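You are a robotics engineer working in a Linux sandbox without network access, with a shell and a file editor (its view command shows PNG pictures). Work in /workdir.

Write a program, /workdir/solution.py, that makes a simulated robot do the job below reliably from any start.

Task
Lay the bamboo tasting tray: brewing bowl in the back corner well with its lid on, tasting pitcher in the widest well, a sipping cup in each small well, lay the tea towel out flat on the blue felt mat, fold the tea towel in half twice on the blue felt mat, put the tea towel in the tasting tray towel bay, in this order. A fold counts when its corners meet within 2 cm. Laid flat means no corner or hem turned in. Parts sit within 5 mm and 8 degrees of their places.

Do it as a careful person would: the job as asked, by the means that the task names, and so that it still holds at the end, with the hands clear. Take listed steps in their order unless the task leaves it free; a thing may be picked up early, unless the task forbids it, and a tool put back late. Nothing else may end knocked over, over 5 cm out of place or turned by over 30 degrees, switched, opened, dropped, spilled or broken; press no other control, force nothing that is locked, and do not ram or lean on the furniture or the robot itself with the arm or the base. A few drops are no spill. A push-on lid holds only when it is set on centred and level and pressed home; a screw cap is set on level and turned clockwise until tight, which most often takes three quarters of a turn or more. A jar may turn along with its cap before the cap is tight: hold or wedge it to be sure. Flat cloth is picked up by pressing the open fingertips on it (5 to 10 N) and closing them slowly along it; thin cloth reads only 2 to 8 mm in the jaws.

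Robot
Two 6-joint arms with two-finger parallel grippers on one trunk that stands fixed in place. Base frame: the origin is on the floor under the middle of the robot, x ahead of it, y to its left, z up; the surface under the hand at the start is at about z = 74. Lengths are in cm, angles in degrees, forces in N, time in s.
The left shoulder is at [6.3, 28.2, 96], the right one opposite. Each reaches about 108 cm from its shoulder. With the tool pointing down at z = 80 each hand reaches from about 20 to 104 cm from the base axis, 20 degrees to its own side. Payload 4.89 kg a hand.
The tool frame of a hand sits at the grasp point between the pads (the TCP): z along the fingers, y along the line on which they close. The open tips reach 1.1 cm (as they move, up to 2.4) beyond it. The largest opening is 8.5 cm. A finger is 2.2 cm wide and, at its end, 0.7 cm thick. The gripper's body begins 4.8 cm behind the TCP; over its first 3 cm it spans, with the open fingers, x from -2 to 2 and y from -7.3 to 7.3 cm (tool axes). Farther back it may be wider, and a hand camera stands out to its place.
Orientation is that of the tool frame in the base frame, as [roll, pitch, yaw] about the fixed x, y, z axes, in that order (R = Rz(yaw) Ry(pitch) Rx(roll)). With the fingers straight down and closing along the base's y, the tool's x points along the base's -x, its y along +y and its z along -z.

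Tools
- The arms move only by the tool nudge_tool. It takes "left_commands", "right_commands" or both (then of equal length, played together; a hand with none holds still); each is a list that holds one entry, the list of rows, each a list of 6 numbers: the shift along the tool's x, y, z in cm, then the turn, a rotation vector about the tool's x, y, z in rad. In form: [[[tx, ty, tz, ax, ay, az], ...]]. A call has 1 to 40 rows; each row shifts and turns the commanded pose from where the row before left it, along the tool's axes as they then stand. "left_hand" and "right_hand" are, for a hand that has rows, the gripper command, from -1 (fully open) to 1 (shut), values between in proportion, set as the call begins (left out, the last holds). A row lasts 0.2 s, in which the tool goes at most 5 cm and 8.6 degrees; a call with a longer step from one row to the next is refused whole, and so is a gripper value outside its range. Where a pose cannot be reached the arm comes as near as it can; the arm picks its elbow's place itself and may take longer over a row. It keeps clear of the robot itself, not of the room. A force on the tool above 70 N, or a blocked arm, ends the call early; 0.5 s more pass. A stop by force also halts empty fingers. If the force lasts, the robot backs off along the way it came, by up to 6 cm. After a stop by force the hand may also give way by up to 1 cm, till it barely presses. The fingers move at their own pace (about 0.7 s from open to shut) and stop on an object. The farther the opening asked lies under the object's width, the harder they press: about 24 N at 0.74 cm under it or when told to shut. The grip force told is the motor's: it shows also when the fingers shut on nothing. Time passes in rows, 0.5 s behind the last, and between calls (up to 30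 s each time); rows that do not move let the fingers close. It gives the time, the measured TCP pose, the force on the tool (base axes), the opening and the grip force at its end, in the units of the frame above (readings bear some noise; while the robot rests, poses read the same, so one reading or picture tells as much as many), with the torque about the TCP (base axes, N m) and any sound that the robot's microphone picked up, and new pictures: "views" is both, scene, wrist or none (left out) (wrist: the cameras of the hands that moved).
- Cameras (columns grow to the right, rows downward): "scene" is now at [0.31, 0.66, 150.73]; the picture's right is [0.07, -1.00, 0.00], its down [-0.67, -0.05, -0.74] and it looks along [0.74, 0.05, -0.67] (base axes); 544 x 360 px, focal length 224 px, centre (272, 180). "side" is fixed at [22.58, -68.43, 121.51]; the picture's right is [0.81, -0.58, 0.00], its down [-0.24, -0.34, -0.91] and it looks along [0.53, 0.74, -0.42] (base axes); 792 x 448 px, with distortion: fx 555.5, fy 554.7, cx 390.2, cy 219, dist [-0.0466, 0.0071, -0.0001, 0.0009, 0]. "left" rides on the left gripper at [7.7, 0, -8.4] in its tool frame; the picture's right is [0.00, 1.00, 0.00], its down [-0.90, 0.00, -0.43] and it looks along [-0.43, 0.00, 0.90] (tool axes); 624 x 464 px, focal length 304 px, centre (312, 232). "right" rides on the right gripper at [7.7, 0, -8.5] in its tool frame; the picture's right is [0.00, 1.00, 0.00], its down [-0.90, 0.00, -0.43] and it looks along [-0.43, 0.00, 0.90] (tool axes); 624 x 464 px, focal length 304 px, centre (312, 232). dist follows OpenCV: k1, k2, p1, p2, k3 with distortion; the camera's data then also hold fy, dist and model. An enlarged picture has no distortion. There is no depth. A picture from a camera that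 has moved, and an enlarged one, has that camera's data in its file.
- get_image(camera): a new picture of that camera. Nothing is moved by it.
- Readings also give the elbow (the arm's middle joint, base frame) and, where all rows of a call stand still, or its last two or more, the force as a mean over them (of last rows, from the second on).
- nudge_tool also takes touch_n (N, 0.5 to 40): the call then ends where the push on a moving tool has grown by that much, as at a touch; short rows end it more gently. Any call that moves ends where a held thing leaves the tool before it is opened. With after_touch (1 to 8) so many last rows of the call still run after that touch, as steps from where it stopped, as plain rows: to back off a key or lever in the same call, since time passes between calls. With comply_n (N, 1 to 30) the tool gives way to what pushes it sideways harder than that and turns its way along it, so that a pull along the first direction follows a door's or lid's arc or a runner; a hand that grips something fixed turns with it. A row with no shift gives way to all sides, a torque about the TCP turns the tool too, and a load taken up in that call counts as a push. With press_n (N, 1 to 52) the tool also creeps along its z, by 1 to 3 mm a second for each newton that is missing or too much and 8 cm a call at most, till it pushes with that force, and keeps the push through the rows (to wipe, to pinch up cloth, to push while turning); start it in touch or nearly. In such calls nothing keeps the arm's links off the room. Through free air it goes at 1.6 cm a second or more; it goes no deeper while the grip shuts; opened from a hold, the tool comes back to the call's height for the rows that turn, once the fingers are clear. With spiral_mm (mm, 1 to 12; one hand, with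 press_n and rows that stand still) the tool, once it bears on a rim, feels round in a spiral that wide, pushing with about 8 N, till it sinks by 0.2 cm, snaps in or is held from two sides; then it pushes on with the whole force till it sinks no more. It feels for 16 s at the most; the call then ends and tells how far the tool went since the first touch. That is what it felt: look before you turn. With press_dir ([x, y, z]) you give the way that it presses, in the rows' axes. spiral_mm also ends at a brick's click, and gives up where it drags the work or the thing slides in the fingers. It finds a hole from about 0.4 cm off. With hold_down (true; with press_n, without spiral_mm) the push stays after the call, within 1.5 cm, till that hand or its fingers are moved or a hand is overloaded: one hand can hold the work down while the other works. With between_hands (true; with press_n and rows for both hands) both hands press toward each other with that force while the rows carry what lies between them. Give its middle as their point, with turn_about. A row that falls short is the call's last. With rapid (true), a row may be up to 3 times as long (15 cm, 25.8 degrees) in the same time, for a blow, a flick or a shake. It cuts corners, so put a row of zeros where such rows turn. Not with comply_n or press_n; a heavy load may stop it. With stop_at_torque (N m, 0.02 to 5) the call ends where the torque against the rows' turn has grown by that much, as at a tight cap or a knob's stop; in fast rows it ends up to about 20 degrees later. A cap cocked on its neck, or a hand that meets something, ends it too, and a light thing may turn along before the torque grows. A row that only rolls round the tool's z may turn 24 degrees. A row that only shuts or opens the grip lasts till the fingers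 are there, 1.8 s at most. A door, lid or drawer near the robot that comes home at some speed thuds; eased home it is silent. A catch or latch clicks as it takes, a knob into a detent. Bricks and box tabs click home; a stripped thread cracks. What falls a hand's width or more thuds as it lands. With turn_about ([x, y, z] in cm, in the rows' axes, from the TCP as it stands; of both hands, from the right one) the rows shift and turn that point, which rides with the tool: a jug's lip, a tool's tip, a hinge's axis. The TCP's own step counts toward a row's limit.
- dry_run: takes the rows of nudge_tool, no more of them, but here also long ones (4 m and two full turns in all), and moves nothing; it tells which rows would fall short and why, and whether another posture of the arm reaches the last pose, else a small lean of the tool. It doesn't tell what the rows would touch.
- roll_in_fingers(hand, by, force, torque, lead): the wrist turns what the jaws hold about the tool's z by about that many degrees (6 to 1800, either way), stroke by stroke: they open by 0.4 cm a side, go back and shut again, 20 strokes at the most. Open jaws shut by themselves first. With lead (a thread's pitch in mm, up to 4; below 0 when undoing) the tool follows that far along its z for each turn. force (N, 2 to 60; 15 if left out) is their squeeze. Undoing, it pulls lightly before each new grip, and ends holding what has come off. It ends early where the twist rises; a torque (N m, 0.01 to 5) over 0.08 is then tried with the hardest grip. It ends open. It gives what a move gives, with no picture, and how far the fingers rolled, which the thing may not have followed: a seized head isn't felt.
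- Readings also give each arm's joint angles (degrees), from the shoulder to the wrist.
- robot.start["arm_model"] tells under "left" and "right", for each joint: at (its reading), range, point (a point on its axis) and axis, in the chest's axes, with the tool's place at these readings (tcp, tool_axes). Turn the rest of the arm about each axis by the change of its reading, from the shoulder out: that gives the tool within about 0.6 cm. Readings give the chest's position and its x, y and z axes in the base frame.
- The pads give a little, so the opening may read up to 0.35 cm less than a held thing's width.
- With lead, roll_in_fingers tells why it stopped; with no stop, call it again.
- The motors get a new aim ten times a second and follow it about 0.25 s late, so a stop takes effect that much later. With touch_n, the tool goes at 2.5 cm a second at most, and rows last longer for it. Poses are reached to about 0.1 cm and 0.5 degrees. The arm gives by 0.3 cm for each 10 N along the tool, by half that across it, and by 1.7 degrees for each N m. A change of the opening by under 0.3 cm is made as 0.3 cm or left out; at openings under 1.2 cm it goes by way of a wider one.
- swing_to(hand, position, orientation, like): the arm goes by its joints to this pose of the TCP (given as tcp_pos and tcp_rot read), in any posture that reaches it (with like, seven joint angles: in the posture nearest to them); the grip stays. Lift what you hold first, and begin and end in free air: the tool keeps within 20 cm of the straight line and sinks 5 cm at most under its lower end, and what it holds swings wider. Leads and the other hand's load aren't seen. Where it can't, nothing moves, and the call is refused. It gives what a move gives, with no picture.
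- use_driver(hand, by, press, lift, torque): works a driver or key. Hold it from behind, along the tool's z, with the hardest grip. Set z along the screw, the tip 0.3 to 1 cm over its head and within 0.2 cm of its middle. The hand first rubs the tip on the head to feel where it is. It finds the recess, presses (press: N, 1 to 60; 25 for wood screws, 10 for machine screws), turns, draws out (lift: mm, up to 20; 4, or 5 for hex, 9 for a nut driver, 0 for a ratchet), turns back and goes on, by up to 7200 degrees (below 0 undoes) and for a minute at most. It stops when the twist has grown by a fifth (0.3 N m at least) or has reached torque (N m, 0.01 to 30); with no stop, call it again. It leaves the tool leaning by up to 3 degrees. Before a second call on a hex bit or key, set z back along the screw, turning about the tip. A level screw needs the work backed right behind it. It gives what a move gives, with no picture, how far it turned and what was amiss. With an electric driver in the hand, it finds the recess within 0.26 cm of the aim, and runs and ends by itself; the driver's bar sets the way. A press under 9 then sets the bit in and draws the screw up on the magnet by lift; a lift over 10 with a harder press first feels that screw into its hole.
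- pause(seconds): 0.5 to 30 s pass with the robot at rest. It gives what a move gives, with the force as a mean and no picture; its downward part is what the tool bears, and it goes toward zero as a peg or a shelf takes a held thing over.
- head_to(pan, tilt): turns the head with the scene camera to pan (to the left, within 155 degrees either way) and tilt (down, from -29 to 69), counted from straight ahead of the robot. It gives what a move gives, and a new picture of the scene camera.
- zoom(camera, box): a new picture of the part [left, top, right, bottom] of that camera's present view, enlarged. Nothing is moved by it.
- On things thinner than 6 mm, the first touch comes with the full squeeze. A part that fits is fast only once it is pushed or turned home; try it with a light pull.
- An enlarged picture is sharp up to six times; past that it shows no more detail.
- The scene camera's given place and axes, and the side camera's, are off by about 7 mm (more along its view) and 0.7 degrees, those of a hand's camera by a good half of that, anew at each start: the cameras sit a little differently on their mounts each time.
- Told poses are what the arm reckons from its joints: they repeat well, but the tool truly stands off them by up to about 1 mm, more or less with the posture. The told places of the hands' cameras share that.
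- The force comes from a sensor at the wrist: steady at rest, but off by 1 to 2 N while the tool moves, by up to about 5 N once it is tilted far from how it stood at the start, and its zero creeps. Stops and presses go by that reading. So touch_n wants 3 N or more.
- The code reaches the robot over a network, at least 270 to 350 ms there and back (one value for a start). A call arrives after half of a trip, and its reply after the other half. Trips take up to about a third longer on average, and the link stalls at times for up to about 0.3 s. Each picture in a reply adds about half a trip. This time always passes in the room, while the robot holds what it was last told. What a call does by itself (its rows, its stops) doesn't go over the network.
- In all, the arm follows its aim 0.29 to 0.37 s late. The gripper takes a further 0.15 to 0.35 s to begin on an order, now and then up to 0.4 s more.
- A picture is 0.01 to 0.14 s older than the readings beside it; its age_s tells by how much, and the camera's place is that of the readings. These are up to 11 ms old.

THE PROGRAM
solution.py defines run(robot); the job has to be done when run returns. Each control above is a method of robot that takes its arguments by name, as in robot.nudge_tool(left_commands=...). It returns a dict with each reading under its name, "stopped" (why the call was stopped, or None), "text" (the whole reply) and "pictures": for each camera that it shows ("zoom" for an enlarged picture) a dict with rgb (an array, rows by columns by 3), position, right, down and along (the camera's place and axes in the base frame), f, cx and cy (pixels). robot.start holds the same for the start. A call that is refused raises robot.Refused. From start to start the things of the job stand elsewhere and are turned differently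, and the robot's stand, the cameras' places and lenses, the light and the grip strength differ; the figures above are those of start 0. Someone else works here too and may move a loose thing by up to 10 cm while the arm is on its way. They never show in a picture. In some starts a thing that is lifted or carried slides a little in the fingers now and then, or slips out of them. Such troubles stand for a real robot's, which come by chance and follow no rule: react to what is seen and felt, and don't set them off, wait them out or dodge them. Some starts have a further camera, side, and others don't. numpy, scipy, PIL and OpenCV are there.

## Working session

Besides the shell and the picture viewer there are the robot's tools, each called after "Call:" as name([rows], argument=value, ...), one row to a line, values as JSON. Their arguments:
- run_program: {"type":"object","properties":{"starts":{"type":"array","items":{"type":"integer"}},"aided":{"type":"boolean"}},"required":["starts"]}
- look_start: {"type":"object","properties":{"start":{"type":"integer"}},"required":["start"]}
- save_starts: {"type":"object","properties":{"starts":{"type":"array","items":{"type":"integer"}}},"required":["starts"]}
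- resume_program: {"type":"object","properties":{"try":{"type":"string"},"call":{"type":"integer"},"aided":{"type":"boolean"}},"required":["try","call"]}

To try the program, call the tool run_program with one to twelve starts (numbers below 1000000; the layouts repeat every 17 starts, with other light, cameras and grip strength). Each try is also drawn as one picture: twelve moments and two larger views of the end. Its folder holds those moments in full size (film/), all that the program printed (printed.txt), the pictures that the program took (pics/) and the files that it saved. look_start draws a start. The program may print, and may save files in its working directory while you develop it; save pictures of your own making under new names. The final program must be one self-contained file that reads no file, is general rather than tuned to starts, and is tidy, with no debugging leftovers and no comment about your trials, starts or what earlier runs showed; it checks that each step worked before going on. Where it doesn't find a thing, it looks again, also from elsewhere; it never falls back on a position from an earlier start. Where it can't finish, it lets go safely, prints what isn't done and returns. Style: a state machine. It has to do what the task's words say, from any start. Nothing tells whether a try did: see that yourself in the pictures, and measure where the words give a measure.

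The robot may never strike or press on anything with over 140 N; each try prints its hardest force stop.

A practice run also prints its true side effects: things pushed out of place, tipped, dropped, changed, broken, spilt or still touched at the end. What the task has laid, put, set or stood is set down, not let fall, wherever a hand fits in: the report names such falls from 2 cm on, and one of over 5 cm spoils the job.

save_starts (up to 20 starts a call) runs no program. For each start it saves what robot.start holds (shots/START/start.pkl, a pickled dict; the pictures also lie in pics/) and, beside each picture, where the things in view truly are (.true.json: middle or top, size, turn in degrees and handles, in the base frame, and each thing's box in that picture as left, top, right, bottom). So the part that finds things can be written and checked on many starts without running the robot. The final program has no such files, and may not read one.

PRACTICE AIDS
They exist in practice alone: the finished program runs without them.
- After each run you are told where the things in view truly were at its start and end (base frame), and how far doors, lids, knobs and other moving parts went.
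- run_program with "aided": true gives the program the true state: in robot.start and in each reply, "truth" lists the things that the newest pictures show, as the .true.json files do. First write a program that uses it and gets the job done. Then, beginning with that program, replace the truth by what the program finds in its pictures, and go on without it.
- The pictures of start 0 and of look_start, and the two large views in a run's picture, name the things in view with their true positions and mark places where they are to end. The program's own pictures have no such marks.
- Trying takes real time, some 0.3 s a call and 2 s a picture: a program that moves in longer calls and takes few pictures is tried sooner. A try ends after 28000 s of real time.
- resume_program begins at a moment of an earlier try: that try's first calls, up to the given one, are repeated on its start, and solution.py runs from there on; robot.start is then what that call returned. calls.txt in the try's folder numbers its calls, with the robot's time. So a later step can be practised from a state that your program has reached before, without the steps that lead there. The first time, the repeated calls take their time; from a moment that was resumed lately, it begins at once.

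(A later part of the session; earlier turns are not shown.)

```bash
cd /workdir && cat src/p5*.py src/p6*.py
```

```text
# ---------------------------------------------------------------- seeing the towel

TOWEL_SIZE = np.array([27.4, 29.6])
CLOTH_Z = MAT_Z + 0.15


@dataclass
class Corner:
    """A tip of the towel's outline, the two ways along the outline, and how likely it is a free corner."""
    point: np.ndarray
    onward: np.ndarray
    back: np.ndarray
    bluntness: float
    score: float
    index: int


def outward(onward):
    """The normal that points out of an anticlockwise outline."""
    return np.array([onward[1], -onward[0]])


def red_blot(patch, views, z, near):
    """The towel-coloured stretch of the patch that lies nearest to a place, and where each view is clear."""
    clear = np.array([patch.seen(view, view.clear, z) > 0.99 for view in views])
    red = np.array([patch.seen(view, view.coloured(RED), z) > 0.5 for view in views])
    mask = ndimage.binary_closing((red | ~clear).all(0) & clear.any(0), iterations=2)
    labels, count = ndimage.label(ndimage.binary_opening(ndimage.binary_fill_holes(mask), iterations=2))
    blots = [blot for blot in (labels == k + 1 for k in range(count)) if blot.sum() * patch.step ** 2 > 80]
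    if not blots:
        raise Lost("the towel is not to be seen")
    return min(blots, key=lambda blot: dist(patch.points[blot].mean(0), near)), clear


class Towel:
    """The towel's anticlockwise outline, from pictures taken from above."""
    STEP = 0.25

    def __init__(self, views, near, z=CLOTH_Z):
        self.patch = patch = Patch(near, 36.0, 0.12)
        self.mask, clear = red_blot(patch, views, z, near)
        self.area = self.mask.sum() * patch.step ** 2
        self.centre = patch.points[self.mask].mean(0)
        unseen = ~ndimage.binary_erosion(clear.any(0))
        self.whole = (ndimage.binary_dilation(self.mask, iterations=4) & unseen).sum() < 30
        inner = ndimage.binary_erosion(self.mask, iterations=3)
        self.shades = [np.where(seen & inner, np.log(patch.seen(view, view.rgb, z).mean(-1) + 0.02), np.nan)
                       for view, seen in zip(views, clear)]
        contours, _ = cv2.findContours(self.mask.T.astype(np.uint8), cv2.RETR_EXTERNAL, cv2.CHAIN_APPROX_NONE)
        loop = ndimage.gaussian_filter1d(patch.place(max(contours, key=len)[:, 0]), 1.5, axis=0, mode="wrap")
        if cv2.contourArea(loop.astype(np.float32), oriented=True) < 0:
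            loop = loop[::-1]
        way = np.r_[0, np.cumsum(np.linalg.norm(np.roll(loop, -1, 0) - loop, axis=1))]
        self.outline = np.column_stack([np.interp(np.arange(0, way[-1], self.STEP), way[:-1], part, period=way[-1])
                                        for part in loop.T])
        self.box = Rect.around(self.outline)

    def rim(self, point, normal):
        """The point, moved along the normal onto the outline close to it; None if there is none."""
        offsets = self.outline - point
        beyond = offsets @ normal
        close = (np.abs(offsets @ outward(normal)) < 1.1) & (np.abs(beyond) < 3.5)
        return point + np.percentile(beyond[close], 80) * normal if close.any() else None

    @cached_property
    def corners(self):
        """The outline's tips."""
        points = self.outline @ (1, 1j)
        bend = np.angle((np.roll(points, -8) - points) / (points - np.roll(points, 8)), deg=True)
        tips = np.nonzero((bend > 30) & (bend == ndimage.maximum_filter1d(bend, 17, mode="wrap")))[0]
        return [self.corner(tip) for tip in tips]

    def corner(self, index):
        """Judge a tip: a free corner is square, sharp, straight and evenly lit."""
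        points = np.roll(self.outline @ (1, 1j), -index)
        arms, middles, wobble = [], [], 0.0
        for arm in (points[3:20], points[-3:-20:-1]):
            along = np.polyfit(np.arange(len(arm)), arm, 1)[0]
            arms.append(along / abs(along))
            middles.append(arm.mean())
            wobble += ((arm - arm.mean()) / arms[-1]).imag.std()
        angle = np.angle(arms[1] / arms[0], deg=True) % 360
        meet = middles[0] + arms[0] * ((middles[1] - middles[0]) / arms[1]).imag / (arms[0] / arms[1]).imag
        blunt = abs(meet - points[0])
        point, onward, back = (np.array([v.real, v.imag]) for v in (meet if blunt < 0.6 else points[0], *arms))
        close = np.linalg.norm(self.patch.points - point, axis=-1) < 5
        shades = [shade[close & np.isfinite(shade)] for shade in self.shades]
        uneven = max([np.ptp(np.percentile(shade, (2, 98))) for shade in shades if len(shade) > 20], default=1.0)
        score = np.exp(-((angle - 90) / 25) ** 2 - (wobble / 0.3) ** 2 - (blunt / 1.2) ** 2 - (uneven / 0.5) ** 2)
        return Corner(point, onward, back, blunt, score, index)

    def hems(self):
        """Pairs of tips in anticlockwise order, each with the likelihood that they are the ends of one hem."""
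        pairs = []
        for first, second in permutations(self.corners, 2):
            span = dist(first.point, second.point)
            way = (second.index - first.index) % len(self.outline) * self.STEP
            if 11 < span < TOWEL_SIZE[1] + 1.5 and way < len(self.outline) * self.STEP / 2:
                shape = (max(TOWEL_SIZE[0] - span, 0) / 9) ** 2 + ((way - span) / 6) ** 2
                pairs.append(((first.score + 0.08) * (second.score + 0.08) * np.exp(-shape), first, second))
        return sorted(pairs, key=lambda pair: -pair[0])

    @cached_property
    def quad(self):
        """The outline's points that lie farthest into the corners of its box, anticlockwise from the far right."""
        return np.array([self.outline[np.argmax(self.box.local(self.outline) @ signs)]
                         for signs in ((1, -1), (1, 1), (-1, 1), (-1, -1))])

    @cached_property
    def dent(self):
        """How far the outline falls back, at a side or a corner, from the rectangle that its sides follow."""
        def rect(p):
            return Rect(p[:2], p[2], p[3:])

        box = rect(least_squares(lambda p: rect(p).outside(self.outline), np.r_[self.box.centre, self.box.yaw, self.box.size],
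                                 loss="cauchy", f_scale=0.15).x)
        corners = [box.at(*box.size / 2 * signs) for signs in product((-1, 1), repeat=2)]
        return max(-box.outside(self.outline).min(), *(np.linalg.norm(self.outline - corner, axis=1).min() for corner in corners))

    def is_flat(self):
        """Whether it shows its whole area, with no corner or hem turned in."""
        return self.area > 0.95 * TOWEL_SIZE.prod() and self.dent < 1.95

    def is_folded(self, size):
        """Whether it fills a rectangle of that size: layers that are out of line make it larger and ragged."""
        excess = self.box.size - size
        return excess.max() < 1.3 and excess.min() > -5.5 and self.area > 0.87 * self.box.size.prod()

    def near_corners(self):
        """The two corners of the end that points to the robot."""
        end = self.outline[self.outline[:, 0] < self.outline[:, 0].min() + 6]
        return {hand: end[np.argmax(SIDE[hand] * end[:, 1] - end[:, 0])] for hand in HANDS}

    def flank(self, hand, x):
        """Where the line of the towel's left or right side crosses that x."""
        start = max(self.outline[:, 0].min() + 2, x + 3)
        slices = [self.outline[np.argsort(np.abs(self.outline[:, 0] - at))[:6]] for at in start + np.arange(7)]
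        points = np.array([part[np.argmax(SIDE[hand] * part[:, 1])] for part in slices])
        return np.polyval(np.polyfit(*points.T, 1), x)

    def extent(self, y):
        """The least and the greatest x of the outline at that y."""
        xs = self.outline[np.abs(self.outline[:, 1] - y) < max(1.1, np.abs(self.outline[:, 1] - y).min() + 0.1), 0]
        return xs.min(), xs.max()

    def has_moved(self, view, point):
        """Whether a newer picture shows the outline near a point elsewhere."""
        patch = self.patch
        band = ndimage.binary_dilation(self.mask, iterations=20) & ~ndimage.binary_erosion(self.mask, iterations=4)
        where = ~band & (np.linalg.norm(patch.points - point, axis=-1) < 7) & (patch.seen(view, view.clear, CLOTH_Z) > 0.99)
        red = patch.seen(view, view.coloured(RED), CLOTH_Z) > 0.5
        return any(part.sum() > 300 and (red != self.mask)[part].mean() > 0.3
                   for part in (where & self.mask, where & ~self.mask))


# ---------------------------------------------------------------- handling the towel

PINCH_FORCE = 7.0
# A pinch from above creases the cloth and catches only its top layer. Where that matters, the towel is brought
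# to stand out over the table's edge, and the fingers clamp it flat from the side.
CLAMP_LEANS, CLAMP_MARGIN, LEAST_OVERHANG = (-75, -70, -65, -60, -54), 2.3, 2.3
FACING_TURNS = {"left": 180, "right": 0}
FACING_SPLAYS = {"left": 14, "right": 14}


def by_tips(tips, rotation, opening=0.0):
    """The tool's pose that puts the fingertips at a point."""
    return tips - tip_reach(opening) * rotation[:, 2], rotation


def as_paths(stations):
    """A list of poses for each hand, from a list of stations that each give all hands' poses."""
    return {hand: [station[hand] for station in stations] for hand in stations[0]}


def all_raised(poses, by):
    return {hand: raised(pose, by) for hand, pose in poses.items()}


@dataclass
class Pinch:
    """Where a hand takes the cloth: the middle between the open fingertips, and the tool's pose."""
    point: np.ndarray
    pose: tuple
    opening: float


class Cloth:
    """Looking at the towel, taking hold of it, carrying it and letting go of it."""

    def __init__(self, body, mat):
        self.body, self.mat = body, mat
        self.edge = mat.centre[0] + TABLE_FRONT

    def tips(self, hand):
        position, rotation = self.body.pose(hand)
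        return position + tip_reach(self.body.opening(hand)) * rotation[:, 2]

    def reaching(self, hand, tips, rotation):
        """The pose with shut fingertips at a point, leaning away from the arm's base as far as it has to."""
        arm = self.body.arm[hand]
        axis = np.cross(lifted(tips - arm.base, 0.0), UP)
        poses = (by_tips(tips, turn(axis, lean) @ rotation) for lean in range(0, 50, 2))
        return next((pose for pose in poses if arm.solve(*pose)["spare"] > 1.2), by_tips(tips, rotation))

    def abreast(self, middle, z, span, turns, line=90.0, lean=0.0, splays=None):
        """Both hands at a height over the mat, on a line of that heading from the right hand to the left one.

        They close across the line, lean about it, and splay apart along it to leave room for the wrists.
        """
        along, splays = direction(line), splays or dict.fromkeys(HANDS, 2 * max(14.5 - span, 0.0))
        return {hand: self.reaching(hand, lifted(middle + SIDE[hand] * span / 2 * along, MAT_Z + z),
                                    turn(lifted(along, 0.0), lean) @ tool_down(line + turns[hand], splays[hand]))
                for hand in HANDS}

    def facing(self, points, z, lean):
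        """Both hands with their fingertips over these points, closing forward and back."""
        left, right = (points[hand] for hand in HANDS)
        return self.abreast((left + right) / 2, z, dist(left, right), FACING_TURNS, heading(left - right), lean,
                            FACING_SPLAYS)

    def views_from(self, middle, z, lean=0.0):
        self.body.travel_both(self.abreast(middle, z, 22.0, FACING_TURNS, lean=lean), opening=MAX_OPENING, settle=1)
        return {hand: self.body.look(hand) for hand in HANDS}

    def look(self, near):
        """The towel as both hands see it from either side of a place."""
        views = self.views_from(np.array([min(near[0], self.mat.centre[0]) - 2, near[1]]), 26.6)
        return Towel(list(views.values()), near)

    # ---- pinching

    def pinch(self, hand, point, yaw, opening):
        """Open fingertips on the cloth, closing across the heading yaw, as upright as may be; None if out of reach."""
        arm, z = self.body.arm[hand], MAT_Z if self.mat.outside(point) < 1 else TABLE_Z
        for lean in sorted(range(-36, 37, 2), key=abs):
            rotation = tool_down(yaw, lean)
            pose = by_tips(lifted(point, z + 1.1 * abs(rotation[2, 0])), rotation, opening)
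            if all(arm.reaches(*raised(pose, by)) for by in (-0.5, 5.0)) and arm.solve(*pose)["spare"] > 0.7:
                return Pinch(point, pose, opening)
        return None

    def pinch_on_rim(self, hand, towel, point, normal, yaw, opening, inset):
        rim = towel.rim(point, normal)
        return None if rim is None else self.pinch(hand, rim - inset * normal, yaw, opening)

    def take(self, towel, pinches):
        """See that the cloth still lies there, press the open fingertips on it and close them along it."""
        body, hands = self.body, list(pinches)
        if None in pinches.values():
            raise Trouble("the towel is out of reach")
        body.travel_both({hand: raised(pinch.pose, 5.0) for hand, pinch in pinches.items()},
                         opening=pinches[hands[0]].opening)
        if any(towel.has_moved(body.look(hand), pinch.point) for hand, pinch in pinches.items()):
            raise Trouble("the towel is no longer where it was")
        body.move({hand: [raised(pinch.pose, 0.5)] for hand, pinch in pinches.items()}, step=0.5, touch_n=4)
        for _ in range(3):
            body.hold(hands, rows=4, press_n=PINCH_FORCE)
            if all(body.force(hand)[2] > PINCH_FORCE / 2 for hand in hands):
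                break
        body.hold(hands, rows=2, opening=0.0, press_n=PINCH_FORCE)
        body.shift(hands, 0.6 * UP, step=0.4)
        for hand in hands:
            if self.holds(hand) and body.squeeze(hand) < 12:
                body.hold([hand], opening=body.opening(hand) + 0.35)
                body.hold([hand], rows=2, opening=0.0)
        if not all(self.holds(hand) for hand in hands):
            raise Trouble("the fingers did not catch the towel")

    # ---- clamping at the table's edge

    def lanes(self, towel):
        """The y at which each hand is to take the towel's near end."""
        return {hand: towel.flank(hand, self.edge - 1) - SIDE[hand] * CLAMP_MARGIN for hand in HANDS}

    def overhangs(self, towel):
        """How far the towel stands out over the edge in each lane; where it droops, a look from the front tells."""
        lanes = self.lanes(towel)
        overhangs = {hand: self.edge - towel.extent(y)[0] for hand, y in lanes.items()}
        if max(overhangs.values()) > 0:
            views = self.views_from(np.array([self.edge - 16, np.mean(list(lanes.values()))]), 22.0, -25.0)
            for hand, view in views.items():
                patch = Patch((self.edge - 6, lanes[hand]), (6.0, 0.5), 0.1)
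                red = patch.seen(view, view.coloured(RED), TABLE_Z).mean(1).sum() * patch.step
                overhangs[hand] = red if red > 0.2 else min(overhangs[hand], 0.0)
        return overhangs

    def clamp(self, towel, overhangs, layers):
        """Bring the lower fingers up under the overhanging end, and shut them on so many layers."""
        body, lanes = self.body, self.lanes(towel)
        depth = np.clip(max(overhangs.values()) + 0.2, 3.5, 7.0)
        opening = min(depth + 2.5, MAX_OPENING)

        def lower_tips(x, z, lean):
            points = {hand: np.array([self.edge + x, y]) for hand, y in lanes.items()}
            poses = {}
            for hand, (position, rotation) in self.facing(points, TABLE_Z - MAT_Z + z, lean).items():
                upward = rotation[:, 1] * np.sign(rotation[2, 1])
                middle = position + tip_reach(0.0) * rotation[:, 2] + opening / 2 * upward
                poses[hand] = by_tips(middle, rotation, opening)
            return poses

        body.travel_both(lower_tips(-4.6, 10.0, -37), opening=opening)
        ways = ([lower_tips(x, z, lean) for x, z in ((-4.8, 0.0), (-3.8, -depth), (-0.55, -depth), (-0.55, 0.9))]
                for lean in CLAMP_LEANS)
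        way = next((way for way in ways if body.allows(as_paths(way))), None)
        if way is None:
            raise Trouble("the hands cannot get under the towel")
        body.go(as_paths(way[:2]), step=3.0)
        body.move(as_paths(way[2:]), step=1.0, touch_n=8)
        body.hold(HANDS, rows=2, opening=0.0)
        if min(body.opening(hand) for hand in HANDS) < 0.07 * layers:
            self.release(HANDS, opening)
            raise Trouble("the fingers did not catch all layers")

    def held_at(self, x, z, lean):
        """Both hands at that distance from the table's edge, each straight ahead of where it is."""
        return self.facing({hand: np.array([self.edge + x, self.tips(hand)[1]]) for hand in HANDS}, z, lean)

    # ---- holding

    def span(self):
        return dist(self.tips("left")[:2], self.tips("right")[:2])

    def holds(self, hand):
        return 0.05 < self.body.opening(hand) < 2.5 and self.body.squeeze(hand) > 1.5

    def carry(self, stations, step=2.2, settle=1):
        self.body.go(as_paths(stations), step=step, settle=settle)
        if not all(self.holds(hand) for hand in stations[0]):
            raise Trouble("the towel has left the fingers")

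    def release(self, hands, opening):
        """Open the fingers and draw them off the cloth: backward where they lie flat, else along themselves."""
        body, paths = self.body, {}
        body.hold(hands, rows=2, opening=opening)
        for hand in hands:
            position, rotation = body.pose(hand)
            back = -rotation[:, 2]
            ways = [(3, 0), (3, 5)]
            if back[2] < 0.7:
                back, ways = np.array([-1.0, 0.0, 0.0]), [(4.4, 0.5), (5.4, 3), (5.4, 9)]
            paths[hand] = [(position + far * back + high * UP, rotation) for far, high in ways]
        body.move(paths, step=1.2)

    def put_down(self):
        """Lay a hanging towel on the mat, however it is held, and let go of it."""
        body = self.body
        holding = [hand for hand in HANDS if self.holds(hand)]
        height = max([self.tips(hand)[2] - MAT_Z for hand in holding], default=0.0)
        if height > 5:
            between = (self.tips("left") - self.tips("right"))[:2]
            line = heading(between)
            turns = {hand: 180 * (body.rotation(hand)[:2, 0] @ between > 0) for hand in HANDS}
            paths = as_paths([self.abreast(self.mat.centre + (x, 0), z, np.linalg.norm(between), turns, line)
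                              for x, z in ((height / 4, height), (-height / 4, 2.0))])
            if len(holding) == 1 and np.linalg.norm(between) > 32 or not body.is_free(paths):
                paths = {hand: [by_tips(lifted(self.mat.centre + (x, 0), MAT_Z + z), body.rotation(hand))
                                for x, z in ((0, height), (-height / 4, 3.0))] for hand in holding[:1]}
            body.move(paths, step=2.2)
        if holding:
            self.release(HANDS if height < 5 else holding, 4.0)


# ---------------------------------------------------------------- spreading the towel

HEM_OPENING, HEM_INSET, HEM_MARGIN = 3.6, 0.8, 1.6
HANG_HEIGHT, LAY_LEAN = 31.0, 0.0
# Turning the towel over leaves its creases standing up, so a hem is rather taken the other way round.
FLIP_WORTH = 0.25


class Spreading(Cloth):
    """The towel is lifted by the two ends of a hem, hangs out and is drawn over the mat."""

    def lift_stations(self, pinches, turns):
        left, right = (pinches[hand].point for hand in HANDS)
        middle, span, line = (left + right) / 2, dist(left, right) - 0.5, heading(left - right)
        return [self.abreast(middle + share * (self.mat.centre - middle), 6 + (HANG_HEIGHT - 6) * share, span, turns,
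                             line + share * wrap(90 - line)) for share in np.linspace(0, 1, 5)]

    def lay_stations(self, span, turns):
        """The hanging towel touches down beyond the mat's middle and is drawn out towards the robot."""
        return [self.abreast(self.mat.centre + (x, 0), z, span, turns, lean=lean) for x, z, lean in
                ((22, HANG_HEIGHT, 0), (22, 29, 0), (17, 23, 0), (-10.5, 5, 0), (-14.2, 1.4, LAY_LEAN))]

    def plan_lift(self, towel):
        """The best hem to lift the towel by, as each hand's pinch and its turn against the hem; None if none does."""
        most, best = 0.0, None
        for merit, first, second in towel.hems():
            ends = [(first.point + HEM_MARGIN * first.onward, outward(first.onward), heading(first.onward)),
                    (second.point + HEM_MARGIN * second.back, -outward(second.back), heading(second.back))]
            for flipped, halves in product((False, True), product((0, 180), repeat=2)):
                worth = merit * (FLIP_WORTH if flipped else 1.0) * 0.97 ** (sum(halves) / 180)
                if worth <= most:
                    continue
                pinches = {hand: self.pinch_on_rim(hand, towel, point, normal, yaw + half, HEM_OPENING, HEM_INSET)
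                           for hand, (point, normal, yaw), half in zip(HANDS, ends[::-1] if flipped else ends, halves)}
                if None in pinches.values():
                    continue
                turns = {"left": 180 + halves[0], "right": halves[1]}
                poses = {hand: pinch.pose for hand, pinch in pinches.items()}
                stations = [poses, *self.lift_stations(pinches, turns), *self.lay_stations(26.0, turns)]
                if self.body.is_free(as_paths(stations), start=all_raised(poses, 5)):
                    most, best = worth, (pinches, turns)
        return best

    def pull(self):
        """How hard the towel draws the hands together."""
        self.body.hold(HANDS, rows=3)
        return (self.body.force("right") - self.body.force("left"))[1] / 2

    def stretch(self, turns):
        """Part the hands till the hem between them is just taut; gives their distance."""
        span, slack = self.span(), self.pull()
        while span < 31:
            span += 1.0
            self.carry([self.abreast(self.mat.centre, HANG_HEIGHT, span, turns)], step=0.4, settle=0)
            pull = self.pull() - slack
            if pull > 0.9:
                return span - pull / 2.2
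        return span

    def pat(self, points):
        """Press the shut fingertips on the creases at these points."""
        body = self.body
        body.travel_both(self.facing(points, 3.5, 0.0), opening=0.0, settle=2)
        body.move(as_paths([self.facing(points, 0.0, 0.0)]), step=0.5, touch_n=6)
        body.hold(HANDS, rows=3, press_n=10)
        body.shift(HANDS, 5 * UP, step=1.5)

    def spread(self, towel, pinches, turns):
        self.take(towel, pinches)
        self.carry(self.lift_stations(pinches, turns), step=2.5)
        stations = self.lay_stations(self.stretch(turns), turns)
        self.carry(stations[:1], settle=10)
        self.carry(stations[1:])
        self.release(HANDS, 5.5)
```

```bash
cd /workdir && cat src/p7*.py src/p8*.py
```

```text
# ---------------------------------------------------------------- folding and stowing the towel

STRIP_OVERHANG, SQUARE_OVERHANG = 3.4, 4.5
PUSH_LEAN = -40.0
# Over the bay the left hand stands more upright, to keep clear of the tea things.
BAY_SPLAYS = {"left": 4, "right": 20}


def halved(size, axis):
    return size / np.where(np.arange(2) == axis, 2, 1)


class Folding(Spreading):
    """The two folds, and the way of the folded towel into the bay."""

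    def fold_flat(self, towel, length):
        """Lift the flat towel by its middle line till both halves hang, and draw it down to the left."""
        turns, (far_right, far_left, near_left, near_right) = dict.fromkeys(HANDS, 180), towel.quad
        half = length / 2 - 0.1
        ends = {"left": far_left + half * unit(near_left - far_left),
                "right": far_right + half * unit(near_right - far_right)}
        line = heading(ends["left"] - ends["right"])
        self.take(towel, {hand: self.pinch_on_rim(hand, towel, end, SIDE[hand] * direction(line), line + 180, 4.0, 1.6)
                          for hand, end in ends.items()})
        left, right = (self.tips(hand)[:2] for hand in HANDS)
        middle, span, line = (left + right) / 2, dist(left, right) - 0.2, heading(left - right)
        goal = self.mat.centre + (-2.5, 5.5)
        above = goal - (0, half + 3)
        self.carry([self.abreast(middle, 1.7, span, turns, line)]
                   + [self.abreast(middle + share * (above - middle), half + 0.5, span, turns,
                                   line + share * wrap(180 - line)) for share in np.linspace(0, 1, 5)])
        self.carry([self.abreast(goal - (0, short), z, span, turns, 180, lean)
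                    for short, z, lean in ((half - 1, half - 3, 0), (3.5, 3.5, 15), (0, 1.3, 15))], step=1.2)
        self.release(HANDS, 2.6)

    def slide_strip(self, towel, overhangs):
        """Take the once folded towel by its spine and slide it out over the edge."""
        _, far, near, _ = towel.quad
        along = unit(far - near)
        self.take(towel, {hand: self.pinch_on_rim(hand, towel, point, -outward(along), heading(along), 3.0, 0.6)
                          for hand, point in (("left", near + 1.9 * along), ("right", far - 1.9 * along))})
        by = np.array([np.mean(list(overhangs.values())) - STRIP_OVERHANG, 0.0, 0.0])
        start = {hand: raised(self.body.pose(hand), 0.4) for hand in HANDS}
        self.carry([start, {hand: (position + by, rotation) for hand, (position, rotation) in start.items()}], step=1.0)
        self.release(HANDS, 2.6)

    def push_square(self, towel, overhangs):
        """Push the twice folded towel out over the edge from behind; the fingers lean over it and keep it down."""
        ys = {hand: towel.centre[1] + 4.2 * SIDE[hand] for hand in HANDS}
        starts = {hand: towel.extent(y)[1] + 1.5 for hand, y in ys.items()}
        ends = {hand: max(starts[hand] - 1.3 + overhangs[hand] - SQUARE_OVERHANG, self.edge + 7.5) for hand in HANDS}

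        def behind(xs, back, z):
            poses = self.facing({hand: np.array([xs[hand] + back, ys[hand]]) for hand in HANDS}, 0.0, PUSH_LEAN)
            return {hand: raised(pose, MAT_Z + z - gripper_points(*pose, 0.0)[:, 2].min())
                    for hand, pose in poses.items()}

        self.body.travel_both(behind(starts, 1.6, 5.0), opening=0.0)
        self.body.go(as_paths([behind(starts, 1.6, 1.0)]), step=2.0)
        self.body.move(as_paths([behind(starts, 1.6, 0.08)]), step=0.4, touch_n=3)
        self.body.go(as_paths([behind(starts, 0.0, 0.1), behind(ends, 0.0, 0.1)]), step=0.6)
        self.body.go(as_paths([behind(ends, 2.0, 0.5), behind(ends, 2.0, 7.0)]), step=1.5)

    def fold_strip(self, towel, overhangs, lengths):
        """Hang the strip by one end, lay the other end down, go over it and bring the held end back onto it."""
        self.clamp(towel, overhangs, 2)
        corners = {hand: np.array([towel.extent(y)[1] - lengths[hand] - self.edge + 1.0,
                                   y + SIDE[hand] * CLAMP_MARGIN - self.tips(hand)[1]])
                   for hand, y in self.lanes(towel).items()}
        length = np.mean(list(lengths.values()))
        free = length + np.mean([corner[0] for corner in corners.values()])
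        half, span = free - length / 2, self.span()
        self.carry([self.held_at(*station) for station in ((2, 5, -60), (5, 15, -35), (8, free + 2.5, 0),
                                                           (6, free + 1.5, 0))], step=2.0)
        self.carry([self.held_at(*station) for station in ((9.5, free - 3, 0), (free + 1.5, 11, 8), (free + 4.5, 10, 8),
                                                           (free - 1, half - 0.5, -5))], step=1.5)
        laid = Towel([self.body.look(hand) for hand in HANDS], np.array([self.edge + 16, towel.centre[1]]))
        left, right = (point - corners[hand] - (0.4, 0) for hand, point in laid.near_corners().items())
        middle, line = (left + right) / 2, heading(left - right)
        self.carry([self.abreast(middle + short * direction(line - 90), z, span, FACING_TURNS, line, lean, FACING_SPLAYS)
                    for short, z, lean in ((0.45 * half, 0.72 * half, -25), (1.6, 4.2, -48), (0.1, 1.9, -62))],
                   step=1.2)
        self.release(HANDS, 1.5)

    def stow(self, towel, overhangs, length, bay):
        """Hang the folded towel by its open end over the bay's far side and draw it down into it."""
        self.clamp(towel, overhangs, 4)
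        free = length + 1.0 - np.mean(list(overhangs.values()))
        span, end = self.span(), length / 2 - free + 0.5

        def over_bay(x, z, lean):
            return self.abreast(bay.at(x, 0), z, span, FACING_TURNS, bay.yaw + 90, lean, BAY_SPLAYS)

        self.carry([self.held_at(2, 5, -60), self.held_at(6, free + 5, -15), over_bay(7, free + 5, -10),
                    over_bay(7, free + 2, -10)], step=2.0)
        self.carry([over_bay(6, free + 0.4, -15), over_bay(3, free - 2.5, -25), over_bay(end + 1.8, 4.5, -45),
                    over_bay(end, 2.5, -52)], step=1.2)
        self.release(HANDS, 1.5)

# ---------------------------------------------------------------- the job

STEPS = ("lay the tea things in the tray", "lay the towel out flat on the mat", "fold the towel in half",
         "fold it in half again", "put it in the bay")
TRAY_LAID, SPREAD, FOLDED_ONCE, FOLDED_TWICE, STOWED = range(1, 6)
MOST_VISITS = {"find_mat": 6, "calibrate_cameras": 3, "inspect_tray": 20, "take_thing": 16, "carry_thing": 14,
               "set_thing_down": 14, "inspect_towel": 60}


class Job:
    """A state machine: each state is a method that does one step, checks it and gives the next state."""

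    def __init__(self, robot):
        self.robot = robot
        self.body = Body(robot)
        self.mat = self.table = self.cloth = None
        self.visits = Counter()
        self.progress = 0
        self.fallback = self.find_mat
        self.bowl_offset = np.zeros(2)
        self.thing = self.grip = self.turn_by = self.target = None
        self.towel = self.towel_place = self.flat_size = self.lengths = self.overhangs = None

    def run(self):
        state = self.find_mat
        while state is not None:
            self.visits[state.__name__] += 1
            if self.visits[state.__name__] > MOST_VISITS.get(state.__name__, 12):
                break
            try:
                state = state()
            except (Trouble, self.robot.Refused) as trouble:
                print(f"{state.__name__}: {trouble}")
                self.let_go()
                state = self.find_towel if isinstance(trouble, Lost) else self.fallback
        self.let_go()
        print("Done." if self.progress == STOWED else "Not done: " + "; ".join(STEPS[self.progress:]))

    def let_go(self):
        """Set down whatever the hands hold, open them and lift them clear."""
        body = self.body
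        if self.progress >= TRAY_LAID:
            self.cloth.put_down()
        for hand in HANDS:
            if body.squeeze(hand) > 2 and body.opening(hand) > 1.2:
                body.shift([hand], (TABLE_Z + 2 - body.position(hand)[2]) * UP, step=0.3, touch_n=4)
                body.hold([hand], opening=min(body.opening(hand) + 1.8, MAX_OPENING))
            if body.position(hand)[2] < TABLE_Z + 14:
                body.shift([hand], (TABLE_Z + 15 - body.position(hand)[2]) * UP)
            if body.opening(hand) < MAX_OPENING - 0.3:
                body.hold([hand], opening=MAX_OPENING)

    def park(self, hand):
        place = self.mat.centre + (-17, 34 * SIDE[hand])
        self.body.travel(hand, (lifted(place, TABLE_Z + 28), tool_down()), opening=MAX_OPENING)

    def look_around(self, attempt):
        """A picture from the head, which turns elsewhere with each attempt."""
        return self.body.overview(pan=(-30, 0, 30)[attempt % 3])

    # ---- finding the work place

    def find_mat(self):
        """Find the mat with the head's camera, turning the head if it isn't in the picture."""
        view = self.look_around(self.visits["find_mat"])
        view = replace(view, clear=(view.hsv[..., 0] > 211).astype(np.float32) + (view.hsv[..., 0] < 190))
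        self.mat = rough_place([view], BLUE, MAT_Z, Rect(np.array([82.0, 0.0]), 0.0, np.array([70.0, 150.0])), 6.0)
        if self.mat is None:
            return self.find_mat
        return self.calibrate_cameras

    def calibrate_cameras(self):
        """Each hand looks at the mat from several sides, which shows how its camera is really mounted."""
        body = self.body
        for hand, other in (("right", "left"), ("left", "right")):
            self.park(other)
            body.camera_error[hand], views = np.zeros(6), []
            for x, y, z, yaw, lean in ((-4, 3, 29, 80, 0), (-11, 8, 26, 0, 0), (0, 0, 14, 0, 0),
                                       (-1, 3, 16, -90, -15), (-4, 3, 29, -90, 0)):
                place = lifted(self.mat.centre + (x, y * SIDE[hand]), TABLE_Z + z)
                body.travel(hand, (place, tool_down(yaw * SIDE[hand], lean)), opening=MAX_OPENING, settle=1)
                views.append(body.look(hand))
            result = calibrate(views, self.mat.centre)
            if result is None:
                raise Trouble("the mat's outline is not clear")
            body.camera_error[hand], self.mat = result
        body.walls = self.mat.centre + (TABLE_BACK, TABLE_LEFT) + WALL_GAP
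        self.table, self.cloth = Table(body, self.mat), Folding(body, self.mat)
        self.fallback = self.inspect_tray
        return self.inspect_tray

    # ---- the tea things

    def survey(self):
        """Look over the table's left part, and from further places if something is missing."""
        body, table, views = self.body, self.table, []
        area = Rect(self.mat.centre + (5, 25), 0.0, np.array([58.0, 80.0]))
        for places in (((-1, 8), (5, 24), (9, 41), (-5, 41)), ((-12, -5), (-8, 20), (10, 30), (-8, 48))):
            for place in sorted(places, key=lambda place: place[1], reverse=body.position("left")[1] > 22):
                body.travel("left", (lifted(self.mat.centre + place, TABLE_Z + 23), tool_down(-110, -25)), settle=1)
                views.append(body.look("left"))
            table.tray = find_tray(views, area, table.tray)
            if table.tray is None:
                continue
            table.things = find_things(views, area, table.tray, self.mat)
            lid = self.seated(LID, lifted(table.tray.at(*WELLS[0][1]), WELL_Z + LID_SEAT), 1.5)
            if lid is not None:
                table.things = [thing for thing in table.things if thing.kind is not BOWL]
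                table.things.append(Thing(BOWL, lifted(table.tray.at(*WELLS[0][1] + self.bowl_offset), WELL_Z)))
            if len(table.things) + (self.grip is not None) >= sum(kind.count for kind in KINDS):
                break
        if table.tray is None:
            raise Trouble("the tray is not to be seen")
        return views

    def seated(self, kind, goal, within=0.35):
        return next((thing for thing in self.table.things if thing.kind is kind
                     and dist(thing.foot[:2], goal[:2]) < within and abs(thing.foot[2] - goal[2]) < 0.5), None)

    def goal(self, kind, well):
        if kind is LID:
            return lifted(self.table.tray.at(*well + self.bowl_offset), WELL_Z + LID_SEAT)
        return lifted(self.table.tray.at(*well), WELL_Z)

    def inspect_tray(self):
        """See which things sit in their places, and choose the next one."""
        self.grip = None
        views, table, done = self.survey(), self.table, []
        for kind, well, _ in (WELLS[0], (LID, *WELLS[0][1:]), *WELLS[1:]):
            goal = self.goal(kind, well)
            thing = self.seated(kind, goal)
            if thing is None:
                break
            done.append(thing)
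            if kind is BOWL:
                self.bowl_offset = table.tray.local(thing.foot) - well
        else:
            self.progress, self.fallback = TRAY_LAID, self.inspect_towel
            return self.find_towel
        spare = [thing for thing in table.things if thing.kind is kind and not any(thing is d for d in done)]
        if not spare:
            raise Trouble(f"the {kind.name} is not to be seen")
        self.thing, self.target = min(spare, key=lambda thing: dist(thing.foot, goal)), goal
        self.turn_by = wrap(table.tray.yaw - spout_heading(views, self.thing)) if kind is PITCHER else None
        return self.take_thing

    def ignored(self):
        """The things that the held one may come close to."""
        return [self.thing] + [thing for thing in self.table.things if thing.kind is BOWL and self.thing.kind is LID
                               and thing.foot[2] > TABLE_Z + 1]

    def take_thing(self):
        """Come down on the thing, looking again on the way, and grip it."""
        body, table, thing = self.body, self.table, self.thing
        kind = thing.kind
        grip = table.plan_grip(thing, self.target, self.ignored(), self.turn_by)
        if grip is None:
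            self.target, self.turn_by = table.free_spot(thing), None
            grip = table.plan_grip(thing, self.target, self.ignored(), None)
        if grip is None:
            raise Trouble(f"no way to take the {kind.name}")
        body.travel("left", raised(grip.pose(thing.foot), HOVER), opening=MAX_OPENING, settle=1)
        for height in (kind.bite + 1.5, 0.0):
            view = body.look("left")
            seen = locate([view], kind, thing.foot, 1.0)
            if seen.score < LEAST_SCORE or dist(seen.foot, thing.foot) > 0.7 or self.neighbour_moved(view):
                self.let_go()
                return self.inspect_tray
            thing.foot = seen.foot
            if height:
                body.go({"left": [raised(grip.pose(thing.foot), height)]}, step=2.5, opening=grip.opening, settle=1)
        if body.move({"left": [grip.pose(thing.foot)]}, step=0.3, touch_n=5):
            if body.position("left")[2] > grip.pose(thing.foot)[0][2] + 0.4:
                raise Trouble(f"the fingers met something beside the {kind.name}")
            body.shift(["left"], 0.12 * UP)
        body.hold(["left"], opening=max(kind.grip_width - 1.2, 0.0))
        if abs(body.opening("left") - kind.grip_width) > 0.55 or body.squeeze("left") < 5:
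            body.hold(["left"], opening=grip.opening)
            raise Trouble(f"the {kind.name} is not in the fingers")
        self.grip = grip
        return self.carry_thing

    def neighbour_moved(self, view):
        """Whether a thing that this picture should show is gone from its place."""
        for thing in self.table.things:
            if (thing is not self.thing and thing.foot[2] < TABLE_Z + 1 and dist(thing.foot, self.thing.foot) < 18
                    and view.sample(view.clear, thing.rim[None]).min() > 0.9
                    and locate([view], thing.kind, thing.foot, 0.8).score < 0.7 * LEAST_SCORE):
                return True
        return False

    def carry_thing(self):
        """Lift the thing and carry it low to its place; it goes back if it slides or the tray has moved."""
        body, table, grip, thing = self.body, self.table, self.grip, self.thing
        foot = body.position("left") - grip.pose(np.zeros(3))[0]
        cost, release = table.best_release(grip, self.target, self.ignored(), self.turn_by)
        if cost == np.inf:
            raise Trouble(f"no room to set the {thing.kind.name} down")
        path = table.carry_path(grip, foot, release, self.target, self.ignored())
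        gripped = body.look("left")
        body.go({"left": path[:1]}, step=1.2, settle=2)
        if sameness(gripped, body.look("left"), thing) < LEAST_SAMENESS:
            print(f"The {thing.kind.name} has slid in the fingers.")
            self.target = foot
            return self.set_thing_down
        body.go({"left": path[1:]}, step=2.5, settle=1)
        if body.opening("left") < thing.kind.grip_width - 0.8:
            raise Trouble(f"the {thing.kind.name} has left the fingers")
        held = Thing(thing.kind, body.position("left") - release.pose(np.zeros(3))[0])
        view = body.look("left").without(np.vstack([held.rim, lifted(held.rim, held.foot[2])]))
        if table.tray.outside(self.target) < 0 and fit_tray([view], table.tray, 0.45)[1] < 0.2:
            print("The tray is no longer where it was.")
            body.go({"left": path[-2::-1]}, step=2.5)
            self.target = foot
        else:
            self.grip = release
        return self.set_thing_down

    def set_thing_down(self):
        """Lower the thing till it touches; if it meets the edge of its seat, feel round for the lowest spot."""
        body = self.body
        position, rotation = self.grip.pose(self.target)

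        def height_at(offset, rise):
            for stop, rise in ((0.7, rise), (-1.3, 0.0)):
                z = body.position("left")[2] + rise
                body.go({"left": [raised(body.pose("left"), rise), (lifted(position[:2] + offset, z), rotation)]},
                        step=0.5)
                if body.shift(["left"], (position[2] + stop - z) * UP, step=0.13, touch_n=3.5):
                    break
            return body.position("left")[2] - position[2]

        offsets = [np.zeros(2), *(0.35 * direction(np.arange(0, 360, 60)).T)]
        heights = [height_at(offsets[0], 0.0)]
        if self.table.tray.outside(self.target) < 0:
            while heights[-1] > max(0.27, heights[0] - 0.25) and len(heights) < len(offsets):
                heights.append(height_at(offsets[len(heights)], 0.9))
            if heights[-1] > max(0.27, heights[0] - 0.25):
                height_at(offsets[0], 0.9)
        body.hold(["left"], opening=self.grip.opening)
        body.shift(["left"], (HOVER - 2) * UP, step=2.0)
        body.hold(["left"], opening=MAX_OPENING)
        return self.inspect_tray

    # ---- the towel

    def find_towel(self):
        """With the hands out of the way, the head's camera shows roughly where the towel lies."""
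        for hand in HANDS:
            self.park(hand)
        patch = Patch(self.mat.centre, (32.0, 60.0), 0.4)
        blot, _ = red_blot(patch, [self.look_around(self.visits["find_towel"])], CLOTH_Z, self.mat.centre)
        self.towel_place = patch.points[blot].mean(0)
        return self.inspect_towel

    def inspect_towel(self):
        """Look at the towel, and choose the next step by its shape and its place."""
        cloth = self.cloth
        towel = self.towel = cloth.look(self.towel_place)
        looked_at, self.towel_place = self.towel_place, towel.centre
        if not towel.whole and dist(looked_at, towel.centre) > 3:
            return self.inspect_towel
        on_mat = self.mat.outside(towel.outline).max() < 1.0
        if towel.is_flat() and on_mat:
            self.progress, self.flat_size = SPREAD, np.sort(TOWEL_SIZE)[np.argsort(towel.box.size)]
            return self.fold_once
        if on_mat:
            self.lengths = {hand: np.ptp(towel.extent(y)) for hand, y in cloth.lanes(towel).items()}
        if self.progress >= SPREAD:
            strip = halved(self.flat_size, 0)[::-1]
            square = halved(strip, 0)
            if towel.is_folded(strip) and (on_mat or self.progress >= FOLDED_ONCE):
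                self.progress = FOLDED_ONCE
                return self.fold_again if self.hangs_over(LEAST_OVERHANG) else self.slide_strip
            if towel.is_folded(square) and self.progress >= (FOLDED_ONCE if on_mat else FOLDED_TWICE):
                self.progress = FOLDED_TWICE
                if bay_of(self.table.tray).outside(towel.outline).max() < 0.3:
                    self.progress = STOWED
                    return None
                return self.stow_square if self.hangs_over(SQUARE_OVERHANG - 1.0) else self.push_square
        self.progress = TRAY_LAID
        return self.spread_towel

    def hangs_over(self, least):
        """Whether the towel stands out over the table's edge far enough for both hands."""
        self.overhangs = self.cloth.overhangs(self.towel)
        return min(self.overhangs.values()) > least

    def spread_towel(self):
        lift = self.cloth.plan_lift(self.towel)
        if lift is None:
            raise Trouble("no way to take the towel")
        self.cloth.spread(self.towel, *lift)
        self.towel_place = self.mat.centre
        return self.inspect_towel

    def fold_once(self):
        self.towel_place = self.mat.centre
        self.cloth.fold_flat(self.towel, self.flat_size[0])
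        return self.inspect_towel

    def slide_strip(self):
        self.towel_place = np.array([self.cloth.edge + 4, self.towel.centre[1]])
        self.cloth.slide_strip(self.towel, self.overhangs)
        return self.inspect_towel

    def fold_again(self):
        self.cloth.fold_strip(self.towel, self.overhangs, self.lengths)
        self.towel_place = np.array([self.cloth.edge + 14, self.towel.centre[1]])
        return self.inspect_towel

    def push_square(self):
        self.towel_place = np.array([self.cloth.edge + 2, self.towel.centre[1]])
        self.cloth.push_square(self.towel, self.overhangs)
        return self.inspect_towel

    def stow_square(self):
        bay = bay_of(self.table.tray)
        self.cloth.stow(self.towel, self.overhangs, np.mean(list(self.lengths.values())), bay)
        self.towel_place = bay.centre
        return self.inspect_towel


def run(robot):
    Job(robot).run()
```

```bash
cd /workdir && cat dev/h.py dev/x.py tools/exp.sh tools/s.py tools/g.sh tools/sub.py tools/mont.py; ls runs | tail -15; ls runs/035_start9 runs/035_start9/film
```

```text
# ---- harness
import traceback
R_={}
def own(): r=R_['r']; return np.array(r.tw['own_corners']) if r.tw else np.zeros((4,3))
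def gaps():
    O=own(); return {f'{a}{b}':round(dist(O[a],O[b]),1) for a,b in combinations(range(4),2) if dist(O[a],O[b])<9}
_ti=Towel.__init__
def _ti2(s,views,near,z=CLOTH_Z): s.views=views; _ti(s,views,near,z)
Towel.__init__=_ti2
def snap(t,name,marks=()):
    r=R_['r']; P=Patch(t.centre,(20,22),0.1); ims=[P.seen(v,v.rgb,MAT_Z) for v in t.views]; cl=[P.seen(v,v.clear,MAT_Z)[...,None] for v in t.views]
    im=np.clip(255*sum(i*k for i,k in zip(ims,cl))/np.maximum(sum(cl),1e-3),0,255).astype(np.uint8)[::-1,::-1,::-1].copy()
    def px(p): q=(np.asarray(p)[:2]-P.low)/P.step; return int(im.shape[1]-1-q[1]),int(im.shape[0]-1-q[0])
    for p in own(): cv2.circle(im,px(p),4,(0,255,255),1)
    for p in t.outline[::3]: im[min(max(px(p)[1],0),im.shape[0]-1),min(max(px(p)[0],0),im.shape[1]-1)]=255
    if r.tw: cv2.putText(im,'%d%% z%.1f g%.1f'%(100*r.tw['lies_open'],r.tw['top_z'],max(gaps().values(),default=0)),(5,im.shape[0]-8),0,.7,(0,255,255),2)
    cv2.imwrite('v_%03d_%s.png'%(r.n,name),im)
    pickle.dump(dict(views=[(np.clip(v.rgb*128,0,255).astype(np.uint8),v.position,v.axes,v.focal,v.centre,np.packbits(v.clear>.5)) for v in t.views],near=t.patch.points.mean((0,1)),tw=r.tw),open('d_%03d_%s.pkl'%(r.n,name),'wb'))
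    log('LOOK',r.n,name,'area %.0f'%t.area,t.box.centre,round(t.box.yaw,1),t.box.size,'fill %.2f'%(t.area/t.box.size.prod()),t.whole,'max',max(gaps().values(),default=0),r.tw and r.tw['lies_open'],r.tw and r.tw['top_z'],gaps(),own().tolist())
def jaw(h,name):
    r=R_['r']; p=r.zoom(camera=h,box=[192,150,432,330])['pictures']['zoom']; cv2.imwrite('j_%03d_%s_%s.png'%(r.n,name,h[0]),p['rgb'][...,::-1])
def wrapm(cls,name,after):
    f=getattr(cls,name)
    def g(s,*a,**k):
        out=f(s,*a,**k); after(s,out,*a); return out
    g.__name__=name; setattr(cls,name,g)
def _clamped(s,out,t,ov,n):
    b=own().tolist(); jaw('right','clamp'); log('CLAMP',[s.body.opening(h) for h in HANDS],np.round(list(ov.values()),2),'HELD',own().tolist(),s.tips('left'),s.tips('right'))
wrapm(Cloth,'clamp',_clamped)
def _over(s,out,t):
    if max(out.values())>0:
        j=R_['j']; L=j.lengths or dict(left=0,right=0)
        log('OVER',np.round(list(out.values()),2),'top',np.round([s.edge-t.extent(y)[0] for y in s.lanes(t).values()],2),'far',np.round([s.edge+L[h]-t.extent(y)[1] for h,y in s.lanes(t).items()],2),'true',[(round(58.5-p[0],1),round(p[2]-74,1),round(p[1])) for p in own().tolist() if p[0]<59.5])
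        log('NOTE','o%.1f,%.1f'%tuple(out.values()))
wrapm(Cloth,'overhangs',_over)
wrapm(Spreading,'stretch',lambda s,o,t: log('SPAN',o,t))
wrapm(Cloth,'take',lambda s,o,t,P: log('TOOK',[(s.body.opening(h),s.body.squeeze(h)) for h in P]))
def _insp(s,out):
    snap(s.towel,getattr(out,'__name__','end'))
wrapm(Job,'inspect_towel',_insp)
SKIP_TRAY=False
class Dev(Job):
    def inspect_tray(self):
        if not SKIP_TRAY: return super().inspect_tray()
        self.survey(); self.progress,self.fallback=TRAY_LAID,self.inspect_towel; return self.find_towel
def run(robot):
    r=R_['r']=Spy(robot); R_['v']=which(robot)
    try: j=R_['j']=Dev(r); variant(R_['v'],j); j.run(); log('END',j.progress,dict(j.visits),r.last.get('time_s'))
    except Exception: log('CRASH',traceback.format_exc()[-900:])
def variant(v,j): pass
SKIP_TRAY=True
MOST_VISITS.update(spread_towel=3,slide_strip=3,fold_again=3,push_square=3,stow_square=3)
def shape(n):
    R_['j'].body.look('right'); O=own(); tw=R_['r'].tw
    log('NOTE','%s[%.1f %.1f %.1f z%.1f %.1f top%.1f %d]'%(n,dist(O[3,:2],O[0,:2]),dist(O[2,:2],O[1,:2]),dist(O[3,:2],O[2,:2]),O[3,2]-74.5,O[2,2]-74.5,tw['top_z']-74.5,100*tw['lies_open']))
def variant(v,j):
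    global LAY_LEAN
    LAY_LEAN=(0,20,35)[v%3]; log('VARIANT',LAY_LEAN)
    def spread(s,towel,pinches,turns):
        s.take(towel,pinches); s.carry(s.lift_stations(pinches,turns),step=2.5)
        st=s.lay_stations(s.stretch(turns),turns); s.carry(st[:1],settle=10); s.carry(st[1:])
        pts={h:s.tips(h)[:2]+(0.0,0) for h in HANDS}; log('PTS',pts)
        s.release(HANDS,5.5); shape('rel'); 
        if v<6:
            s.body.travel_both(s.facing({h:p+(-9,0) for h,p in pts.items()},6,-45),opening=8.5)
            for h in HANDS: cv2.imwrite('j_rel_%s.png'%h,(s.body.look(h).rgb[...,::-1]*255).clip(0,255))
        s.pat(pts); shape('pat')
    Spreading.spread=spread
#!/bin/bash
# exp.sh file... : all src, plus helpers and the experiment
cd /workdir; cat src/p*.py dev/dbg.py "$@" > solution.py; python3 -m py_compile solution.py && date
#!/usr/bin/env python3
"""one line per start: states with area/gap"""
import sys,re,glob
run=sys.argv[1]
for d in sorted(glob.glob(f'/workdir/runs/{run}_start*'),key=lambda d:int(d.split('start')[1])):
    out=[]
    try: L=open(d+'/log.txt').read().split('\n')
    except OSError: L=['PRINT '+l for l in open(d+'/printed.txt').read().split('\n') if l]
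    for l in L:
        l=l.replace('np.float64','')
        m=re.match(r'LOOK \d+ (\w+) area (\d+) \[.*?\] \S+ \[\s*([\d.]+)\s+([\d.]+)\s*\] fill (\S+) (\w+) max (\S+) (\S+) (\S+)',l)
        if m:
            st,a,sx,sy,fill,wh,g,op,tz=m.groups()
            if int(a) in range(270,292) and not out[1:]: continue
            out.append(f"{st[:6]}({a} z{tz[1:]})" if int(a)>500 else f"{st[:6]}({float(sx):.1f}x{float(sy):.1f} {fill[1:]} g{g})")
        elif l.startswith('VARIANT'): out.append('V'+l[8:])
        elif l.startswith('PRINT'): out.append('<'+l[6:70]+'>')
        elif l.startswith('CLAMP'): out.append('c'+l[6:l.index(']')+1].replace(' ',''))
        elif l.startswith('CRASH'): out.append('CRASH')
        elif l.startswith('NOTE'): out.append(l[5:])
    print(d.split('start')[1]+':',' '.join(out))
#!/bin/bash
# g.sh RUN pattern [width]
cd /workdir; for d in $(ls -d runs/$1_start* | sort -t t -k3 -n); do echo "== $d"; grep -E "$2" $d/log.txt | sed -E 's/array//g; s/np.float64//g; s/  +/ /g' | cut -c1-${3:-230}; done
def sub(f,a,b):
    f='/workdir/'+f; s=open(f).read(); assert s.count(a)==1,(f,a[:60],s.count(a)); open(f,'w').write(s.replace(a,b))
def between(f,a,b,new):
    """replace from the start of a up to (not including) b"""
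    f='/workdir/'+f; s=open(f).read(); assert s.count(a)==1,(f,a[:60],s.count(a)); i=s.index(a); j=s.index(b,i+len(a)) if b else len(s); open(f,'w').write(s[:i]+new+s[j:])
import sys,cv2,numpy as np
out=sys.argv[1]; cols=int(sys.argv[2]); w=int(sys.argv[3])
ims=[]
for f in sys.argv[4:]:
    im=cv2.imread(f); h=int(im.shape[0]*w/im.shape[1])
    im=cv2.resize(im,(w,h),interpolation=cv2.INTER_AREA if w<im.shape[1] else cv2.INTER_CUBIC)
    cv2.putText(im,f[-28:],(3,12),0,0.4,(0,255,255),1)
    ims.append(im)
H=max(i.shape[0] for i in ims)
ims=[cv2.copyMakeBorder(i,0,H-i.shape[0],0,0,0) for i in ims]
while len(ims)%cols: ims.append(ims[0]*0)
cv2.imwrite(out,np.vstack([np.hstack(ims[i:i+cols]) for i in range(0,len(ims),cols)]))
033_start8
033_start9
034_start2
035_start0
035_start1
035_start10
035_start11
035_start2
035_start3
035_start4
035_start5
035_start6
035_start7
035_start8
035_start9
runs/035_start9:
calls.txt
d_037_spread_towel.pkl
d_065_spread_towel.pkl
d_089_fold_once.pkl
d_103_slide_strip.pkl
d_119_fold_again.pkl
d_135_push_square.pkl
d_146_push_square.pkl
d_157_stow_square.pkl
d_174_stow_square.pkl
d_188_spread_towel.pkl
d_216_spread_towel.pkl
film
film.png
j_125_clamp_r.png
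log.txt
pics
printed.txt
solution.py
v_037_spread_towel.png
v_065_spread_towel.png
v_089_fold_once.png
v_103_slide_strip.png
v_119_fold_again.png
v_135_push_square.png
v_146_push_square.png
v_157_stow_square.png
v_174_stow_square.png
v_188_spread_towel.png
v_216_spread_towel.png

runs/035_start9/film:
00_0s.png
01_23s.png
02_44s.png
03_73s.png
04_99s.png
05_126s.png
06_164s.png
07_201s.png
08_252s.png
09_314s.png
10_370s.png
11_438s.png
```

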